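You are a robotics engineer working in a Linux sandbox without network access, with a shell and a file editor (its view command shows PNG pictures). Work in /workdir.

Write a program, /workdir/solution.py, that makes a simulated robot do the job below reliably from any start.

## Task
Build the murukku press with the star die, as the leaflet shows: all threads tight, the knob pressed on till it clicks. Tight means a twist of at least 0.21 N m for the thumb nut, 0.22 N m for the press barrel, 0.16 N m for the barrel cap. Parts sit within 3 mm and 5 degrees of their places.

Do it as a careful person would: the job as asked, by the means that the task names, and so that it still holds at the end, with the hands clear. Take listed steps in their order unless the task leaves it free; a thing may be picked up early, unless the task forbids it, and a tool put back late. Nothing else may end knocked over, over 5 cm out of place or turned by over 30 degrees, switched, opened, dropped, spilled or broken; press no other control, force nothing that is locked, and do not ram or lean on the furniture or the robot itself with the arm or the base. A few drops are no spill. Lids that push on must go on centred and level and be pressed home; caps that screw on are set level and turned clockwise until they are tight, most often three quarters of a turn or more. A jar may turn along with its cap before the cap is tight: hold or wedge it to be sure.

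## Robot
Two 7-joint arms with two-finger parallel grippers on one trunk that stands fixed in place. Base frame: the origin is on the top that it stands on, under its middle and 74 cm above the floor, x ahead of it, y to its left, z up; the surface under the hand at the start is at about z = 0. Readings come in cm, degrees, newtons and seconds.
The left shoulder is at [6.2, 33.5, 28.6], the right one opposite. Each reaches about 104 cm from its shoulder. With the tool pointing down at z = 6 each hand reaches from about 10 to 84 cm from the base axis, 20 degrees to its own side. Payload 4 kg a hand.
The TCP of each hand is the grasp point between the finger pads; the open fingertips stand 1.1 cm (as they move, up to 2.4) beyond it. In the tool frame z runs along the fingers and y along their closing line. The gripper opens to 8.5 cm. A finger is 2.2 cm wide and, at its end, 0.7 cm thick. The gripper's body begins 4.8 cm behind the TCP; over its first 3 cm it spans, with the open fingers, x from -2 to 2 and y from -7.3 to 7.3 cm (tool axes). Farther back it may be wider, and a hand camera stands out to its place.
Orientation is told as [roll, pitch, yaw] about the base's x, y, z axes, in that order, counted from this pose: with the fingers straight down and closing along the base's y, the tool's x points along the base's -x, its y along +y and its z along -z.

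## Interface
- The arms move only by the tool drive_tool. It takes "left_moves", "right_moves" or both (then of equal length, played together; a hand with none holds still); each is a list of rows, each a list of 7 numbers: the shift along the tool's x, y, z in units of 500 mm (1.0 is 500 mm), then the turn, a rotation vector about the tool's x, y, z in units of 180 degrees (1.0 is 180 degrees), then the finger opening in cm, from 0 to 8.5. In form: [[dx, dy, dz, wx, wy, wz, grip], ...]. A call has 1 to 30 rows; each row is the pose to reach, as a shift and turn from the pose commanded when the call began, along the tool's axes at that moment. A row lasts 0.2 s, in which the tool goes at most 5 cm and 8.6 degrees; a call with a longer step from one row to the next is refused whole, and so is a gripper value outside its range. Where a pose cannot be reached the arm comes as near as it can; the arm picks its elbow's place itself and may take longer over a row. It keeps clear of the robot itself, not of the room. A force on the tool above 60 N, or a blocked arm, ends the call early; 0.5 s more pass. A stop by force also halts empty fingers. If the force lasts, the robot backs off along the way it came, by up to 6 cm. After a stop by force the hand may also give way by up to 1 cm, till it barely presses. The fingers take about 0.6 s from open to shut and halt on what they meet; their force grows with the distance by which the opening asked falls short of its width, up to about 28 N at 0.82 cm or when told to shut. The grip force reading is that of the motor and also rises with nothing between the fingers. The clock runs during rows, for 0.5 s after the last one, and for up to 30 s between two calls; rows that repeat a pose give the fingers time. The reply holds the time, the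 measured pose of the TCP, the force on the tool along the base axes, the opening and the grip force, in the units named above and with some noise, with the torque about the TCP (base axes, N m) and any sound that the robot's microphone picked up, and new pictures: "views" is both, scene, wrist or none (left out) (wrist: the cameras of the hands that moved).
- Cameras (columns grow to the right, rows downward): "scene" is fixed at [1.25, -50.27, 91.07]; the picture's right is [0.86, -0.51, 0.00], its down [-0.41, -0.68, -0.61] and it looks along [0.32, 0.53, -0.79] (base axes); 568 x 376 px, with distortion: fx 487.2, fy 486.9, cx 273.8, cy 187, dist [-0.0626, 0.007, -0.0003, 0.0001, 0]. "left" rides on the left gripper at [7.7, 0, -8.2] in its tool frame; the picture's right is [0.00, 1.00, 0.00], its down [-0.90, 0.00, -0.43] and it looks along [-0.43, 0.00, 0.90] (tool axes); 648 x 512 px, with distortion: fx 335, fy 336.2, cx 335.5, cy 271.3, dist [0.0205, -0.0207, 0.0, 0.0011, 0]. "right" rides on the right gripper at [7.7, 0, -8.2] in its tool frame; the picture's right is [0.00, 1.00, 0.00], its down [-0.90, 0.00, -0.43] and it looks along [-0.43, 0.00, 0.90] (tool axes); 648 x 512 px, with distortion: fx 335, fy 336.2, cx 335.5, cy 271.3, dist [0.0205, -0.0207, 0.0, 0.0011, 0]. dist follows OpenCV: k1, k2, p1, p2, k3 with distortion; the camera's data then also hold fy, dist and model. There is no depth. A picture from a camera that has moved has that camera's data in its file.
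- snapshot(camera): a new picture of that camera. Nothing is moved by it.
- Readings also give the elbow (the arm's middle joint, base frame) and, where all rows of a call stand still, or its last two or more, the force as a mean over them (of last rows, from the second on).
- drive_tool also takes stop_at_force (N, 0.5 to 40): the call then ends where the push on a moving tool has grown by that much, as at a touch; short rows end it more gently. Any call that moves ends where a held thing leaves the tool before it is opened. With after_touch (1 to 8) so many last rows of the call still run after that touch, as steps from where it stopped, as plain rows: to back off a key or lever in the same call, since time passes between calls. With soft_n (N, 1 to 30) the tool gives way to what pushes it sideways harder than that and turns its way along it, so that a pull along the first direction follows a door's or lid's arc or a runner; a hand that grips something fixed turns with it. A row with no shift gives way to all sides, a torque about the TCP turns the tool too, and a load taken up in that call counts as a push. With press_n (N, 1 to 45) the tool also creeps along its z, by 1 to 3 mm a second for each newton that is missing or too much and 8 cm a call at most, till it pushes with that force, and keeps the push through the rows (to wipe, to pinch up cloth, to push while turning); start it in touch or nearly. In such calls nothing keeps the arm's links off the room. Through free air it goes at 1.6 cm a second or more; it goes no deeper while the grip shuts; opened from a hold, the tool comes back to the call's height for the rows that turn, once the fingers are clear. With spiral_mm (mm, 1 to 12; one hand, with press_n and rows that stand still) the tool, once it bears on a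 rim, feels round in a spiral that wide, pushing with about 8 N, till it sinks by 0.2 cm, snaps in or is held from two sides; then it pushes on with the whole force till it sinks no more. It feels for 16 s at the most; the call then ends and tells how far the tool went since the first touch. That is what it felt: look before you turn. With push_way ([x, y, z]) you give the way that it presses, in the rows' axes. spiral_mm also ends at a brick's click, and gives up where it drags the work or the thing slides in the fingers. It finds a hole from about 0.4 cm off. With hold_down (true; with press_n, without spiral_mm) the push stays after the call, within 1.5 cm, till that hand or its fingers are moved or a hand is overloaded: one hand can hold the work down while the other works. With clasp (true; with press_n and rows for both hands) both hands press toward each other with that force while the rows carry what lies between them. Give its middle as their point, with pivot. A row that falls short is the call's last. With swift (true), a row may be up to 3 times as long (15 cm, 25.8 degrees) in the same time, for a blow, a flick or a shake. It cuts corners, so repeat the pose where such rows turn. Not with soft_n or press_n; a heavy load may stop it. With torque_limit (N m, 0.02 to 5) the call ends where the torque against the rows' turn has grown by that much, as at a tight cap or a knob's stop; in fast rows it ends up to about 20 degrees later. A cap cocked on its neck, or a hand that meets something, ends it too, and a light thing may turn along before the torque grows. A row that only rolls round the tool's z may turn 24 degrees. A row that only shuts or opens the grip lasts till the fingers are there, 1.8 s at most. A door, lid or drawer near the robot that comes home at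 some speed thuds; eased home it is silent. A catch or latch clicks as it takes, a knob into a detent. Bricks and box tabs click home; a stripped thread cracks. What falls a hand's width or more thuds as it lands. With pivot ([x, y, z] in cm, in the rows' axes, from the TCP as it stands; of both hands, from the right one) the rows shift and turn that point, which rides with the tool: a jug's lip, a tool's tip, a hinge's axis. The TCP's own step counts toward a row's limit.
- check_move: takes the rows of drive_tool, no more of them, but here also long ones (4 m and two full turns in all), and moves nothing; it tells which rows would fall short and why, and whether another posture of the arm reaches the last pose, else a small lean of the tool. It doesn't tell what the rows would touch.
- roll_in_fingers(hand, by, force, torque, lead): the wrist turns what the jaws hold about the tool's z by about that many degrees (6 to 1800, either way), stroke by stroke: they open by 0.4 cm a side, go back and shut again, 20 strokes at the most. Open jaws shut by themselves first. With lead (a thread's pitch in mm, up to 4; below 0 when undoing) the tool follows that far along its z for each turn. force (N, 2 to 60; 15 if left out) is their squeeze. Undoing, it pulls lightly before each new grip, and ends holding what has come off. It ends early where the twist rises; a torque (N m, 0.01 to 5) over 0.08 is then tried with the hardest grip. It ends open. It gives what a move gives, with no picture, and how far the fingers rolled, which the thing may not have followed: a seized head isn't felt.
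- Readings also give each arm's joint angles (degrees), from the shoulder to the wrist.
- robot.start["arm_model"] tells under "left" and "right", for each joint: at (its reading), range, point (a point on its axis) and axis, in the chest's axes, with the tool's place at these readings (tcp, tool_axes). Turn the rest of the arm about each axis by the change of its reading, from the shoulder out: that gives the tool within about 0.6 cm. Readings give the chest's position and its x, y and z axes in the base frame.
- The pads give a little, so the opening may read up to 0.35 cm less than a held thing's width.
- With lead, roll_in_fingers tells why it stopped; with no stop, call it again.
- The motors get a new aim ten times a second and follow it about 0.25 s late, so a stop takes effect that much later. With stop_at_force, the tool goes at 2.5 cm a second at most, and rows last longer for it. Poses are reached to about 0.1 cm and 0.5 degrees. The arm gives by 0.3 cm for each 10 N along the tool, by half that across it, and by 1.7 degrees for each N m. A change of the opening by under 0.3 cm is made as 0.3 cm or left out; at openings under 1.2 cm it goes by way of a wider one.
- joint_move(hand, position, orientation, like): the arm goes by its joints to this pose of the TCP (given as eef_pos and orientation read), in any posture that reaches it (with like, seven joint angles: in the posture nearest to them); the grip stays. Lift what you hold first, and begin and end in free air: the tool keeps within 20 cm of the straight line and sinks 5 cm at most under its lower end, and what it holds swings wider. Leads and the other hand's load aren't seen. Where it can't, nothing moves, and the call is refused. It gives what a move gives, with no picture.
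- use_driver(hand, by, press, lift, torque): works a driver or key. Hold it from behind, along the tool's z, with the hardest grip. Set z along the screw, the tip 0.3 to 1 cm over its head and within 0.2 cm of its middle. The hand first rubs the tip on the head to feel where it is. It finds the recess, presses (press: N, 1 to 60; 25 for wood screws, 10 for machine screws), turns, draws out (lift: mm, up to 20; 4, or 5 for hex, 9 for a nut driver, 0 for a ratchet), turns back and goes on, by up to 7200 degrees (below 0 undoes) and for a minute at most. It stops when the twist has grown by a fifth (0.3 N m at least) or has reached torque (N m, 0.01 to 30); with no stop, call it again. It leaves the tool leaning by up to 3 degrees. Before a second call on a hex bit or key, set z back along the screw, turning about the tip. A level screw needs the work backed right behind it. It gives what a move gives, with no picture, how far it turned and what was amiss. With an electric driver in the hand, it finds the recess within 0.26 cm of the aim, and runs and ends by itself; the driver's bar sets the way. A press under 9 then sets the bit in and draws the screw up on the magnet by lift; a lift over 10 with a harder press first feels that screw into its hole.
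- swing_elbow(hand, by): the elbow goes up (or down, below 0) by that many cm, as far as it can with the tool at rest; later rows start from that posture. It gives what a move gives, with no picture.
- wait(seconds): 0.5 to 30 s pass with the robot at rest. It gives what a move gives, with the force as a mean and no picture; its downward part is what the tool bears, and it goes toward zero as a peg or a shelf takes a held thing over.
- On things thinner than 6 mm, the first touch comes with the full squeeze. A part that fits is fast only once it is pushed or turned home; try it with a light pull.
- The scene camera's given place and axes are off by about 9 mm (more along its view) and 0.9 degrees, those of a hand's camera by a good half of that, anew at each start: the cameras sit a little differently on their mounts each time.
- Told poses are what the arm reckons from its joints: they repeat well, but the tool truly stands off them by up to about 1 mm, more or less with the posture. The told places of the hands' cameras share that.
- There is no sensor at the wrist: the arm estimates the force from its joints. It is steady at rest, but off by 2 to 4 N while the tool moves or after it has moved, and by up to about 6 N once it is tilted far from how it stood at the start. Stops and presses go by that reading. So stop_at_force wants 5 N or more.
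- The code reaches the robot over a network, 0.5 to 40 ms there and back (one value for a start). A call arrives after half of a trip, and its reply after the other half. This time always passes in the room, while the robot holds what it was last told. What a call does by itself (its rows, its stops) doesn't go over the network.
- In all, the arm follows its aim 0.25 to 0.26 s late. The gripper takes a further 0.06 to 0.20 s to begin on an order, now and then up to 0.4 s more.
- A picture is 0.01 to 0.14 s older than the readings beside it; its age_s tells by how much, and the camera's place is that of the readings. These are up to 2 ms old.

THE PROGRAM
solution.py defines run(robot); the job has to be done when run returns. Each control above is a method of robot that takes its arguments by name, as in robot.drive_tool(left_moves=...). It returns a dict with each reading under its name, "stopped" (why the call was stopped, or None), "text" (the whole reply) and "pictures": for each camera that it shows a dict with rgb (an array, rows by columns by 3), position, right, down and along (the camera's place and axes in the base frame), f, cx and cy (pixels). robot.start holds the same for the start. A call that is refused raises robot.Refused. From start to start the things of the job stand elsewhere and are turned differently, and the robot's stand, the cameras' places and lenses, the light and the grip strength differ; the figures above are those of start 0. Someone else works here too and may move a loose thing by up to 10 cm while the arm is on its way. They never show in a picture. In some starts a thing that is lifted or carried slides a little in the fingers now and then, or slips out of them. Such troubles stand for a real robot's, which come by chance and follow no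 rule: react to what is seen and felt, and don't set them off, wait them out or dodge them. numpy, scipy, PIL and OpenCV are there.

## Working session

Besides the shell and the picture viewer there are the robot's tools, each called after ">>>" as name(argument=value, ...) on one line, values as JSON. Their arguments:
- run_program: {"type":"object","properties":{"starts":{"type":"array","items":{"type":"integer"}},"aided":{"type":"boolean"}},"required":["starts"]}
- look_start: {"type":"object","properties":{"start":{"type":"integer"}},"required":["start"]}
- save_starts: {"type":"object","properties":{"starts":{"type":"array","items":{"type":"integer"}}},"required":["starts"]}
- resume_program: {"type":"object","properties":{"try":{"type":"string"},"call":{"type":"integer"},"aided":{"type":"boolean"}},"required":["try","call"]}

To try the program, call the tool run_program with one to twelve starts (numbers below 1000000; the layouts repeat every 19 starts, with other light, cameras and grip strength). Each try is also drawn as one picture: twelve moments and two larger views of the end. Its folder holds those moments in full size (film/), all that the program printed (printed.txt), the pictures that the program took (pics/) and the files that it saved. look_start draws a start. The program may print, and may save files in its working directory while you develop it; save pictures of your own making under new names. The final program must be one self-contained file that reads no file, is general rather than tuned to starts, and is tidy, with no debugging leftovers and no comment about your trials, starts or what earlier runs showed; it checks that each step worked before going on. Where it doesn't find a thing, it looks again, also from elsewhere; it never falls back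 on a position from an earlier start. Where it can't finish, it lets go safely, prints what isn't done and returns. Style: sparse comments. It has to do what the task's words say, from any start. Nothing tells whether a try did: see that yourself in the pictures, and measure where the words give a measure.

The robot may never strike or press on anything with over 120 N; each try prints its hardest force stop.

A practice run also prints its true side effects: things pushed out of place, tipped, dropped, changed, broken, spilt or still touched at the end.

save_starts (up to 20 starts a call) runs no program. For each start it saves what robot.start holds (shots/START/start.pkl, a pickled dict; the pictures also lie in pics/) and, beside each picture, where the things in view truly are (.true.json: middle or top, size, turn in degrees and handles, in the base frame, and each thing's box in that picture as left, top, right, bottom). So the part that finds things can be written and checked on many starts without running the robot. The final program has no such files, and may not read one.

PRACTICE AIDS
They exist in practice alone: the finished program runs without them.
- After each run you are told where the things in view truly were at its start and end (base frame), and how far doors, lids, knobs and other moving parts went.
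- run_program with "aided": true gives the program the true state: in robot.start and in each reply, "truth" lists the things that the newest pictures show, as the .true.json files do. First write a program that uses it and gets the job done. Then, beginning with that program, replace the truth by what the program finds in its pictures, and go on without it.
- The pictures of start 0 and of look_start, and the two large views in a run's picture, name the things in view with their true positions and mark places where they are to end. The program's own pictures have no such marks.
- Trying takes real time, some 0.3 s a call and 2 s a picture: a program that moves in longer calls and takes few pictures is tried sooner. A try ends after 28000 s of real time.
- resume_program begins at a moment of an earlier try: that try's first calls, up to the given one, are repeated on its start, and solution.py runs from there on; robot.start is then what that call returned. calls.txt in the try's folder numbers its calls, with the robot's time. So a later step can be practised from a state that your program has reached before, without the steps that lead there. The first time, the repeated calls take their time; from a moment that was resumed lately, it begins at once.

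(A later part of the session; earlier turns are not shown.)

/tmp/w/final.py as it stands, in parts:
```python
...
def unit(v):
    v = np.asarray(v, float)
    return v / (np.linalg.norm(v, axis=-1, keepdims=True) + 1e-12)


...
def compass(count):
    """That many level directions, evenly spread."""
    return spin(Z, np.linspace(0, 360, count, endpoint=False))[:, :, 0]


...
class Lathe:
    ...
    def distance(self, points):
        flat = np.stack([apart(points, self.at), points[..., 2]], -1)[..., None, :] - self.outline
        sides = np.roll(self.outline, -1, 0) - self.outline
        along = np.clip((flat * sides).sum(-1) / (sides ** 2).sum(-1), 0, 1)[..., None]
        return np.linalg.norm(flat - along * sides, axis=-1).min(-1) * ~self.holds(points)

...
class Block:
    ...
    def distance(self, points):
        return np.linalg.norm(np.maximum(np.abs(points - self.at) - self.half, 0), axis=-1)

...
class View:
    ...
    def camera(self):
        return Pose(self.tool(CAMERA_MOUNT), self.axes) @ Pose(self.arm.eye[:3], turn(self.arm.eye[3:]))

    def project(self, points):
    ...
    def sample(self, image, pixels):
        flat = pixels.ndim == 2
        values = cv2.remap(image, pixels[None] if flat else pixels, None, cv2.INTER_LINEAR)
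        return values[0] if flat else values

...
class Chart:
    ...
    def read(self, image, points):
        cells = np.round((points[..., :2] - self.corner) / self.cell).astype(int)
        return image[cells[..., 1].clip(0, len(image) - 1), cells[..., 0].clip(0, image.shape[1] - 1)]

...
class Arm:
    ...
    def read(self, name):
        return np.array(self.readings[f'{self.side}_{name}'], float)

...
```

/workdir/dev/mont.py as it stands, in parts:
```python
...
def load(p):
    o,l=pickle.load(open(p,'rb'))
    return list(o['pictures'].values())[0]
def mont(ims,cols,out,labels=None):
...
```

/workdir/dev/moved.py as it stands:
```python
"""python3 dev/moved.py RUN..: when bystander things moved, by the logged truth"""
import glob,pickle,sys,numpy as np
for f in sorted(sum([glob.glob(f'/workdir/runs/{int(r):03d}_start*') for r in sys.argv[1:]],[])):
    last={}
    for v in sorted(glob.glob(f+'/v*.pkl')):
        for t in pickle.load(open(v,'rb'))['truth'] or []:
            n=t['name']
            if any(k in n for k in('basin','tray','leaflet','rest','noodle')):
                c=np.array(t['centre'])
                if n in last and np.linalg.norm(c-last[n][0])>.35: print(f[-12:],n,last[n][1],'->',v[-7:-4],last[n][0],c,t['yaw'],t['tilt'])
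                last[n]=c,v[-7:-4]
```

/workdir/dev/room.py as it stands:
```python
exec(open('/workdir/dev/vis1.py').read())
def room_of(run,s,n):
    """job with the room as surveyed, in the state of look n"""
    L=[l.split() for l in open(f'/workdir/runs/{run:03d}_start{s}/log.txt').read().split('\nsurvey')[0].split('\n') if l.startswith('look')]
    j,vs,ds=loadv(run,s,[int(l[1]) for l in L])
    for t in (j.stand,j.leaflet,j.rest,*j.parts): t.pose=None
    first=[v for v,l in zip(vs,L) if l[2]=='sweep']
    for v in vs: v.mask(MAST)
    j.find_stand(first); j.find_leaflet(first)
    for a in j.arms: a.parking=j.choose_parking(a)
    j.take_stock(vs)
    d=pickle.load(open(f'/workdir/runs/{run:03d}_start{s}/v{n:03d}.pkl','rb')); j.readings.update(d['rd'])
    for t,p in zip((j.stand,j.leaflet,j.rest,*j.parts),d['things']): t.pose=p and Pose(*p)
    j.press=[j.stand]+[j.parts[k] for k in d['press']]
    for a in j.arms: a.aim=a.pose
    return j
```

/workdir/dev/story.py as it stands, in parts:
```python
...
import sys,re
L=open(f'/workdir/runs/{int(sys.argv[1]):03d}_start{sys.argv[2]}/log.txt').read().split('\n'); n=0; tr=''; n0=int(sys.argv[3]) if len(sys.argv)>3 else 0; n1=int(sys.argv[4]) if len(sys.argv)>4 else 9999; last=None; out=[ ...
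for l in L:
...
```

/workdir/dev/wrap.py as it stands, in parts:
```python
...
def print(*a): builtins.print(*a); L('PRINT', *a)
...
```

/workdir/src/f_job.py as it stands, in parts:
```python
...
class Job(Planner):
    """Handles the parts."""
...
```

```bash
cd /workdir; cat > dev/span.py <<'E'
"""python3 dev/span.py RUN START FROMLOOK TOLOOK"""
import sys,re
on=False
for l in open(f'/workdir/runs/{int(sys.argv[1]):03d}_start{sys.argv[2]}/log.txt'):
    if l.startswith(f'look {sys.argv[3]} '): on=True
    if on: print(re.sub(r' +',' ',re.sub(r' r\d+ ',' ',l.rstrip())).replace('[ ','[').replace('the force on the tool changed by as much as was asked; the commanded pose is now the measured one','F')[:int(sys.argv[5]) if len(sys.argv)>5 else 150])
    if l.startswith(f'look {sys.argv[4]} '): break
E
python3 dev/span.py 43 116 78 80; echo; python3 dev/span.py 43 121 59 61; echo;  python3 dev/span.py 42 117 69 71
```

```text
look 78 fetch [([53.3, 12.7, 1.3], 99)]
still_there True [53.46 12.7 1.28] 99 0.75
 t1436.5 l drive [52.79 12.62 8.98] [0.1 -8.7 -170.1] F [-2. -0.2 1.3] g 3.2 [21 45 1 82 -6 61 -27]
 t1439.7 l drive {'stop_at_force': 10} [51.93 12.39 3.02] [0.1 -8.7 -170.1] F [-2.6 -0.5 -0.1] g 3.2 [22 50 1 86 -6 52 -27]
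look 79 pick [([53.3, 12.7, 1.3], 99)]
still_there True [53.35 12.67 1.26] 99 0.81
 t1443.0 l drive [51.95 12.4 3.05] [0.1 -8.6 -170.1] F [-2.4 -0.8 -0.3] g 1.15 [22 50 1 86 -6 52 -27]
 t1444.2 l drive [51.88 12.44 6.65] [0.1 -8.6 -170.1] F [-2.5 -0.6 -0.8] g 1.15 [22 46 1 85 -6 57 -27]
 t1447.8 l joint [48.03 17.01 12.95] [0.1 -8.7 -170.1] F [-1.4 -1.2 -0.2] g 1.15 [18 35 1 93 -5 60 -24]
 t1450.6 l joint [55.46 29.07 15.83] [-15.3 18.4 -168.6] F [-3. -0.4 -0.8] g 1.15 [13 30 -7 102 37 46 -59]
 t1453.5 l joint [62.98 27.5 22.7 ] [-12.4 42.9 -178. ] F [-1.9 0. 0. ] g 1.15 [7 25 -16 111 80 34 -93]
 t1456.3 l joint [61.29 16.83 26.55] [0.1 52.9 170.7] F [-0.5 -0.1 -1.5] g 1.15 [-3 20 -30 120 121 22 -125]
 t1458.9 l joint [49.71 9.05 23.89] [5.8 46.7 154.1] F [-0.8 -0.9 -3.4] g 1.15 [-9 15 -40 130 158 9 -154]
 t1462.5 l joint [48.97 6.77 20.98] [3.4 34.2 126.5] F [-0.5 1.6 -1.5] g 1.15 [6 20 -16 115 138 -24 -110]
 t1465.4 l joint [48.1 0.57 26.95] [-0.1 44.9 89.7] F [-1.3 1.1 -1.1] g 1.15 [14 25 0 100 125 -57 -72]
 t1468.2 l joint [44.98 2.34 7.87] [0.2 44.9 90. ] F [-2. -2. 0.2] g 1.15 [11 43 -2 116 100 -43 -30]
DROP plunger hand_over [44.98 4.37 3.64]
 t1469.1 l drive [44.98 2.29 7.88] [0.2 44.9 90. ] F [-2.3 -2. 1.3] g 1.84 [11 43 -2 116 100 -43 -30]
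 t1470.2 l drive [44.98 2.29 7.87] [0.2 44.9 90. ] F [-2.2 -2.2 1.3] g 0.0 [11 43 -2 116 100 -43 -30]
PRINT plunger: slipped (injected)
 t1473.3 l drive [44.98 2.29 7.87] [0.2 44.9 90. ] F [-2.2 -2.1 1.1] g 2.2 [11 43 -2 116 100 -43 -30]
 t1475.1 l drive [45.02 7.97 13.54] [0. 45. 90.] F [-1.8 -0.7 -1.1] g 2.2 [6 35 2 116 112 -51 -38]
 t1476.4 l drive [45.02 7.98 13.53] [0. 45. 90.] F [-1.7 -1. -0.9] g 8.5 [6 35 2 116 112 -51 -38]
===== plunger
 t1479.1 l joint [69.18 10.86 20.92] [-42.5 24.7 82.8] F [-1. -1.5 0.4] g 8.5 [14 32 2 103 83 -15 -15]
 t1481.6 l joint [75.39 16. 30.15] [-50.4 10.7 100.7] F [-0.5 -1.3 -0.8] g 8.5 [22 30 1 89 57 21 6]
 t1484.1 l joint [65.58 13.19 32.63] [-33. 1. 109.7] F [-1.5 0.6 -0.9] g 8.5 [29 28 -2 75 30 57 28]
 t1486.6 l joint [45. 2.24 37.32] [-0.1 0. 90.1] F [-1.4 0.8 -0.1] g 8.5 [37 26 -3 61 1 93 51]
look 80 peer [([45.5, -4.3, 1.3], 99)]

look 59 pick [([44.9, -35.6, 2.4], 90)]
still_there True [44.94 -35.92 2.26] 92 0.55
 t917.2 r drive [44.98 -35.64 3.63] [-1.3 -2.1 -89.8] F [1.2 -1. 1.1] g 4.72 [-2 37 0 116 4 29 89]
 t918.4 r drive [44.92 -35.6 7.25] [-1.4 -2.1 -89.8] F [-0.4 -1.4 -2.3] g 4.72 [-2 32 0 114 4 35 89]
 t920.3 r joint [44.99 -35.65 14.19] [-1.3 -2. -89.8] F [1.1 -1.2 -1.5] g 4.72 [-3 24 -1 110 4 47 90]
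 t922.5 r joint [41.48 -32.89 12.06] [-9.9 20.2 -91.6] F [0.8 -1.6 -1.8] g 4.72 [-16 31 -2 109 -19 56 118]
 t924.6 r joint [44.98 -30.84 14.11] [-0.4 44.9 -90.3] F [0.8 -1.1 -3. ] g 4.72 [-27 38 0 107 -43 66 146]
 t925.6 r joint [44.98 -30.84 9.1 ] [0.1 45.2 -90. ] F [1.8 -1.5 -2.7] g 4.72 [-28 44 -2 109 -45 61 152]
 t928.1 l joint [42.11 51.74 47.27] [8.4 6.6 -137.2] F [-0.9 2.2 0. ] g 8.53 [-25 8 10 69 -9 96 -9]
 t930.0 l joint [56.38 31.07 47.02] [19.5 9.1 -152.1] F [2.5 2.2 -1.9] g 8.53 [-3 15 7 63 -17 87 -19]
 t931.6 l joint [57.87 3.36 47.1 ] [32.1 6.7 -166. ] F [1.7 3.1 0.7] g 8.53 [20 23 4 57 -26 79 -28]
 t934.1 l joint [45.04 -23.29 48.06] [45. -0.2 180. ] F [1.7 0.4 2. ] g 8.53 [41 30 -1 51 -34 70 -38]
 t936.9 l joint [44.83 -27.48 32.89] [50.3 -1.8 174.8] F [2.8 0.9 2.2] g 8.53 [42 37 1 70 -54 53 -10]
 t939.0 l joint [44.95 -23.32 14.64] [45.2 -0.1 179.9] F [0.9 1.7 2.2] g 8.53 [42 45 1 90 -72 35 18]
look 60 hand_over [([45.0, -29.9, 8.3], 43)]
hold barrel [0.27 -0.01 -0.15] [0. 1.9 -0.1] 0.87
 t941.5 l drive [44.98 -24.24 14.43] [43. 0. 179.9] F [2.7 1.4 3.2] g 6.05 [45 45 4 87 -68 36 11]
 t944.8 l drive {'stop_at_force': 10} [44.95 -29. 9.33] [43. 0. 179.8] F [1.6 0.6 1.5] g 6.05 [47 53 2 80 -70 32 11]
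 t946.5 l drive [44.97 -28.95 9.3 ] [42.9 0. 179.9] F [1.3 0.7 1.5] g 4.75 [47 53 2 80 -70 32 11]
 t947.6 r drive [44.99 -30.84 9.14] [0.1 45.2 -90. ] F [1.8 -1.2 0.3] g 6.08 [-28 44 -2 109 -45 61 151]
 t949.3 r drive [44.93 -36.47 14.83] [0.1 45.1 -90. ] F [3.3 -0.6 -0.2] g 6.08 [-33 39 1 102 -39 72 147]
 t950.4 r drive [44.96 -36.48 14.79] [0.1 45.1 -90. ] F [3.3 -0.2 -0.1] g 8.53 [-33 39 1 102 -39 72 147]
 t955.8 r joint [38.19 -52.18 30.47] [-22. 12.9 -159. ] F [1.9 -0.3 -0.2] g 8.53 [-46 20 1 88 -20 89 74]
 t960.2 r joint [21.46 -59.89 48.03] [-0.1 -0.1 119.9] F [-0.5 -2.7 -0.2] g 8.53 [-53 1 8 74 0 106 0]
 t962.9 l joint [45.04 -29.04 20.98] [42.9 0. 179.9] F [1.2 1.1 -2.2] g 4.75 [47 44 1 75 -50 38 -12]
 t965.1 l joint [38.69 -21.42 19.58] [23.7 -4.8 174.8] F [-0.3 -0.7 -1.4] g 4.75 [49 40 0 74 -25 54 -32]
 t967.0 l joint [39.02 -9.96 20.97] [0.4 -0.1 -179.7] F [1. -1.3 -3.4] g 4.75 [52 36 0 74 0 70 -52]
 t968.1 l joint [39. -9.95 16.01] [0.2 -0.3 -179.7] F [0.1 1.3 -3. ] g 4.75 [52 39 0 79 0 63 -52]
 t969.4 l drive [40.41 -8.18 16.15] [5.4 -0.4 -179.8] F [0.8 -0.3 -3.3] g 4.75 [46 36 -2 85 -3 56 -47]
DROP barrel lower [40.4 -8.66 11.03]
 t970.8 l drive [40.38 -8.22 16.15] [5.6 -0.7 -179.9] F [0. 0.8 -1.2] g 5.48 [46 36 -2 85 -3 56 -46]
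 t972.2 l drive [40.43 -8.18 16.13] [5.6 -0.7 -179.9] F [0.2 -0.4 -0.3] g 0.0 [46 36 -2 85 -3 56 -46]
PRINT barrel: slipped (injected)
 t975.3 l drive [40.42 -8.18 16.13] [5.6 -0.7 -179.9] F [0.3 -0.4 -0.4] g 5.83 [46 36 -2 85 -3 56 -46]
 t977.0 l drive [40.54 -7.4 24.1 ] [5.6 -0.6 -179.8] F [0.3 0.5 0.2] g 5.83 [45 30 -2 78 -3 68 -46]
 t978.0 l drive [40.54 -7.41 24.11] [5.6 -0.6 -179.8] F [0.5 0.8 0.2] g 8.53 [45 30 -2 78 -3 68 -46]
===== barrel
 t980.9 l joint [40.44 -8.21 33.06] [-0.1 0.2 135.2] F [-0.8 1.2 -0.4] g 8.53 [50 32 0 59 0 89 -5]
look 61 peer [([46.5, 5.9, 2.4], 90)]

look 69 fetch [([36.2, -24.5, 1.3], 99)]
still_there True [36.14 -24.58 1.28] 99 0.65
 t996.0 l drive [36.75 -24.35 8.91] [0.1 -8.8 21. ] F [1. -0.1 0.3] g 3.23 [65 58 -2 54 12 68 88]
 t999.1 l drive {'stop_at_force': 10} [37.64 -24.05 2.99] [0.2 -8.8 21.1] F [-0.7 0.7 1. ] g 3.23 [64 62 -2 56 12 62 88]
look 70 pick [([36.2, -24.5, 1.3], 99)]
still_there True [36.14 -24.57 1.28] 99 0.62
 t1002.5 l drive [37.62 -24.07 2.99] [0.1 -8.8 20.6] F [-0.7 0. 0.3] g 1.15 [64 62 -3 56 13 62 88]
 t1003.7 l drive [37.58 -23.99 6.61] [0.2 -8.7 20.6] F [-0.1 -1.4 -1.1] g 1.15 [64 59 -3 55 12 66 89]
 t1007.6 l joint [53.23 -26.58 10.45] [-31. -12.1 52.4] F [-0.3 1.2 -0.7] g 1.15 [59 57 -2 62 37 41 47]
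 t1011.1 l joint [59.3 -30.7 15.78] [-48.7 9.7 61.7] F [1.8 -0.4 -0.6] g 1.15 [55 54 -1 69 60 17 7]
 REFUSED left joint_move it found no way there; nothing moved [50. 52. -1. 76. 85. -8. -36.]
 t1013.0 l joint [58.63 -32.34 17.05] [-49. 23. 61.] F [0.5 1.2 -0.8] g 1.15 [52 53 0 72 63 4 -5]
 t1015.2 l joint [55.6 -32.83 16.76] [-42.6 35.7 62.4] F [1.9 0. 0. ] g 1.15 [48 52 -3 76 86 -7 -35]
 REFUSED left joint_move it found no way there; nothing moved [45. 49. 0. 83. 110. -32. -78.]
 t1017.0 l joint [50.94 -31.47 15.37] [-26.3 44.9 71.3] F [3.1 -0.5 0.5] g 1.15 [47 50 -1 80 97 -20 -56]
 t1018.9 l joint [45.06 -27.66 12.81] [-0.1 44.7 90.1] F [3.1 0.4 -0.3] g 1.15 [46 49 2 83 109 -33 -78]
 t1020.1 l joint [45.06 -27.72 7.75] [0.4 45. 90.4] F [3.3 -1.1 -1.2] g 1.15 [45 54 0 84 101 -31 -68]
DROP plunger hand_over [45. -25.73 3.67]
 t1021.5 l drive [45.02 -27.7 7.83] [-0.1 44.7 90. ] F [1.6 1. -1.1] g 1.84 [45 54 0 84 102 -31 -68]
 t1022.7 l drive [45.02 -27.7 7.82] [-0.1 44.6 90.1] F [1.4 1. -1. ] g 0.0 [45 54 0 84 102 -31 -68]
PRINT plunger: slipped (injected)
 t1025.6 l drive [45.02 -27.7 7.82] [-0.1 44.7 90. ] F [1.4 1.1 -1.1] g 2.21 [45 54 0 84 102 -31 -68]
 t1027.3 l drive [45.01 -22.05 13.5 ] [-0.1 44.7 90.1] F [2.3 0.2 -0.7] g 2.21 [42 45 2 92 105 -35 -69]
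 t1028.8 l drive [45.01 -22.09 13.48] [0.2 45. 90.3] F [2.7 0.6 0. ] g 8.51 [41 45 2 92 104 -35 -68]
===== plunger
 t1031.3 l joint [67.26 -9.4 22.15] [-22.5 48.2 102. ] F [0.7 0.3 0.8] g 8.51 [29 40 1 89 92 -17 -61]
 t1032.9 l joint [80.09 13.21 31. ] [-37.3 49.1 120.4] F [0.9 -0.6 2.3] g 8.51 [16 34 1 88 82 0 -55]
 t1035.2 l joint [80.69 38.46 37.93] [-43. 48.2 145.2] F [-1.3 -1.3 1.1] g 8.51 [4 28 3 85 65 17 -43]
 t1036.8 l joint [70.48 58.78 41.45] [-38.8 44.3 174.5] F [-1.9 -0.5 1.1] g 8.51 [-8 23 4 83 51 34 -33]
 t1038.4 l joint [55.08 70.23 42.74] [-30.2 36.4 -158. ] F [-1.9 -3.1 2. ] g 8.51 [-19 17 6 81 36 51 -24]
 t1040.2 l joint [40.02 72.49 43.36] [-21.1 24.8 -137.2] F [-0.4 -1.6 0.1] g 8.51 [-31 12 5 79 24 69 -16]
 t1043.4 l joint [21.51 59.91 47.96] [-0.1 0.1 -120.2] F [-0.3 1.2 1.3] g 8.51 [-50 1 10 74 0 105 1]
 t1045.6 r joint [38.08 -48.52 42.91] [0.8 0.3 127.6] F [-0.7 1.2 -0.5] g 8.51 [-17 6 9 78 0 96 -26]
 t1047.7 r joint [45.08 -27.66 37.3 ] [0.2 0.1 134.9] F [0.2 0. -0.6] g 8.51 [8 11 0 82 0 87 -53]
look 71 peer [([43.9, -34.0, 1.3], 99)]
```

```bash
cd /workdir; python3 dev/span.py 43 122 138 140 135; echo; sed -n 696,704p runs/043_start127/log.txt | sed -E 's/ +/ /g' | cut -c1-150; echo; sed -n 526,531p runs/043_start126/log.txt | sed -E 's/ +/ /g' | cut -c1-150; echo; sed -n 80,88p runs/043_start118/log.txt | sed -E 's/ +/ /g' | cut -c1-130; grep -c "arm was blocked" runs/0[234]*_start*/log.txt | grep -v ":0"
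```

```text
look 138 fetch [([5.7, -25.2, 2.0], 180)]
still_there True [5.72 -25.24 2. ] 180 0.77
 t2686.1 r drive [5.73 -20.47 7.09] [-0.1 -40. -90.2] F [-0.4 -0.8 0.8] g 6.23 [90 38 0 130 0 52 0]
 t2689.2 r drive {'stop_at_force': 10} [5.7 -24.33 2.45] [-0.1 -40. -90.2] F [-1.8 -0.8 0.3] g 6.23 [90 47 -1 137 0 36 -1]
look 139 pick [([5.7, -25.2, 2.0], 180)]
still_there True [5.74 -25.07 2.02] 180 0.72
 t2692.1 r drive [5.7 -24.3 2.47] [0. -40. -90.2] F [-2. -0.9 0.7] g 4.16 [90 46 -1 137 0 36 -1]
 t2693.2 r drive [5.7 -24.32 6.07] [-0.1 -39.9 -90.2] F [-1. 0.9 -1.9] g 4.16 [89 39 -1 137 0 44 -1]
 t2700.3 r joint [5.62 -24.33 27.57] [0. -40. -90.3] F [0.1 0.1 -0.4] g 4.16 [88 5 -2 123 0 92 -1]
 t2703.0 r joint [23.69 -6.6 19.13] [16.6 -4.5 -104.3] F [-2.1 -1.2 -1.8] g 4.16 [71 12 -2 120 22 54 -10]
 t2705.6 r joint [40.51 6.5 20.08] [22.5 26.5 -99.9] F [0.4 -1.4 -1.6] g 4.16 [54 19 -1 117 43 15 -19]
 t2708.3 r joint [47.84 12.49 23.83] [22.3 50.4 -88.1] F [0.3 -3.3 -2.3] g 4.12 [36 26 -2 114 64 -24 -27]
 t2710.9 r joint [44.96 9.31 27.56] [-0.3 69.8 -90.6] F [0.9 -1.2 0.5] g 4.12 [17 33 -2 112 87 -62 -38]
 t2713.1 r joint [44.98 9.34 8.57] [-0.2 69.8 -90.4] F [1.8 -1.1 0. ] g 4.12 [17 59 -3 112 75 -65 -9]
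 t2716.5 l joint [41.98 41.42 26.59] [39.9 -8.9 -172.4] F [-0.1 0.6 2.2] g 8.51 [-31 28 11 93 -33 92 39]
 t2719.1 l joint [44.91 19.26 11.51] [69.9 -0.1 179.8] F [2.6 -1.6 4.3] g 8.49 [-20 55 2 111 -65 77 78]
look 140 hand_over [([45.0, 10.1, 7.9], 70)]

 t2197.8 r3586 r drive [32.75 -0.05 9.3 ] [ 18. 0. 145.4] F [ 0.8 -0.7 -0.8] g 2.19 [ 52 43 0 89 1 66 -87] 
 t2200.9 r3588 r drive {'stop_at_force': 10} [31.68 -1.63 3.56] [ 18.1 0. 145.4] F [ 0.2 -0.2 0.1] g 2.16 [ 52 46 0 95 1 57 -87] 
look 105 pick [([33.0, -3.0, 2.2], 88)]
still_there True [32.75 -3. 1.81] 90 0.56
 t2203.7 r3592 r drive [31.69 -1.6 3.6 ] [ 18. 0. 145.4] F [ 0.2 -0.3 0.2] g 1.2 [ 52 46 0 95 1 57 -87] 
 t2204.9 r3593 r drive [33.02 0.5 5.36] [ 18.9 0.2 143.8] F [-7.4 -8.4 0.3] g 1.23 [ 52 47 1 88 0 63 -88] 
 t2207.6 r3598 r joint [33.07 0.56 13.2 ] [ 18.6 0.1 144.1] F [-0.2 0.3 -2.3] g 1.17 [ 52 40 1 85 0 73 -87] 
 t2209.3 r3602 r joint [41.51 -3.06 10.57] [ 13.6 7.5 154. ] F [ 42.5 -9.2 -22.3] g 0.0 [ 49 41 3 88 10 62 -80] stopped (right hand): the arm was bloc
PRINT plunger: stopped (right hand): the arm was blocked (hand on something outside); the commanded pose is now the measured one

look 86 pick [([26.1, -11.8, 2.4], 90)]
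still_there True [ 26.18 -11.71 2.28] 87 0.6
 t1895.6 r3386 l drive [ 26.28 -12.03 3.63] [10.8 2.7 4.6] F [-0.5 -2.8 4.7] g 4.73 [ 66 50 -1 83 2 58 108] 
 t1896.8 r3387 l drive [ 26.27 -12.02 7.33] [10.8 2.7 4.6] F [ 1.8 -1. -0.9] g 4.73 [ 66 47 -1 82 2 62 108] 
 t1900.5 r3396 l joint [ 26.24 -11.95 13.99] [10.8 2.7 4.6] F [ 1.9 -2.3 -0.7] g 4.73 [ 65 42 -2 78 2 71 108] 
 t1903.4 r3401 l joint [ 36.95 -13.6 11.44] [-6.7 -0.3 38.7] F [-8.3 -1.7 8.1] g 4.67 [ 47 41 -17 86 16 48 72] stopped (left hand): the arm was blocke

 t248.1 r924 l joint [35.57 32.33 21.83] [-53.6 -53.3 -45.3] F [0.6 3.8 2.2] g 8.53 [-31 43 8 104 -38 99 -47] 
 t251.2 r928 l joint [26.97 9.24 7.96] [-90.5 45. -0.3] F [3. 4.1 3.7] g 8.53 [ -9 86 10 134 -76 92 -94] 
look 20 hand_over [([27.0, 0.1, 8.2], 110)]
hold yoke [ 0.08 -0.1 -0.02] [ -0.4 -20. 3.1] 0.66
 t253.8 r934 l drive [27.02 8.9 7.59] [-97.2 45.5 -5. ] F [0.8 2.8 2.8] g 7.06 [-10 90 8 131 -74 94 -95] stopped in row 3 (left ha
 t254.8 r936 l drive {'stop_at_force': 10} [27.42 8.75 7.56] [-97.1 45.5 -4.2] F [-1.2 3.3 1.9] g 7.06 [-10 90 8 131 -75 94 -95] s
PRINT yoke: the hands are in each other's way
 t255.7 r937 l drive [27.41 8.75 7.56] [-97.1 45.5 -4.2] F [-1.1 3.2 1.8] g 8.14 [-10 90 8 131 -75 94 -95] {'hardest press of base
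 t256.6 r938 l drive [27.41 9.65 7.56] [-97.1 45.5 -4.2] F [1.2 2.2 3.2] g 8.14 [-11 89 9 130 -74 94 -95] stopped in row 3 (left h
runs/042_start125/log.txt:3
runs/043_start118/log.txt:3
runs/043_start126/log.txt:2
runs/043_start127/log.txt:2
```

```bash
cd /workdir; export OMP_NUM_THREADS=1 OPENBLAS_NUM_THREADS=1; cat > dev/clutter.py <<'E'
"""python3 dev/clutter.py RUN:START ..: draws the clutter map with the true basin"""
exec(open('/workdir/dev/room.py').read())
from multiprocessing import Pool
def one(a):
    run,s=map(int,a.split(':')); got={}
    m=Job.map_table
    def spy(self,views): got['v']=views; m(self,views)
    Job.map_table=spy; j=room_of(run,s,12); Job.map_table=m; views=got['v']; C=j.chart
    pts=C.points; acc=0; W=0
    for v in views:
        px=v.project(pts); w=(v.sample(v.sight,px)>np.linalg.norm(v.camera.p-pts,axis=-1))*(unit(v.camera.p-pts)[...,2]**6)
        acc=acc+v.sample(v.picture['rgb'].astype(np.float32),px)*w[...,None]; W=W+w
    im=(acc/(W[...,None]+1e-6))[...,::-1].astype(np.uint8).copy()
    cl=[t for t in j.room.things if isinstance(t,Clutter)][0]; mask=(cl.gaps<=0).astype(np.uint8)
    cv2.drawContours(im,cv2.findContours(mask,cv2.RETR_LIST,cv2.CHAIN_APPROX_NONE)[0],-1,(0,0,255),1)
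    T={t['name']:t for f in sorted(glob.glob(f'/workdir/runs/{run:03d}_start{s}/v0[01]*.pkl'))[::-1] for t in pickle.load(open(f,'rb'))['truth'] or []}
    b=T.get('dough basin'); out=None
    if b:
        c=np.array(b['centre']); r=b['size'][0]/2; rim=c*[1,1,0]+compass(36)*r+Z*8; out=round(float(cl.distance(rim).max()),1)
        cv2.circle(im,tuple(((c[:2]-C.corner)/C.cell).astype(int).tolist()),int(r/C.cell),(0,255,0),1)
    return im[::-1],f'{s} L{s%19} {out}',b and b['size']
with Pool(2) as P: R=P.map(one,sys.argv[1:],1)
print([r[1] for r in R],R[0][2]); mont([r[0] for r in R],7,'/workdir/my/a.jpg',[r[1] for r in R])
E
python3 dev/clutter.py 43:122 $(for s in 92 93 94 95 96 97 98 99 100 101 102 103; do echo 33:$s; done) $(for s in 85 86 87 88 89 90 91; do echo 28:$s; done) 42:122
```

```text
['122 L8 9.6', '92 L16 12.4', '93 L17 4.2', '94 L18 10.6', '95 L0 9.4', '96 L1 7.4', '97 L2 7.9', '98 L3 9.5', '99 L4 9.9', '100 L5 10.0', '101 L6 9.2', '102 L7 9.8', '103 L8 9.0', '85 L9 7.5', '86 L10 8.6', '87 L11 9.6', '88 L12 9.1', '89 L13 None', '90 L14 9.7', '91 L15 None', '122 L8 8.8'] [22.0, 22.0, 8.1]
```

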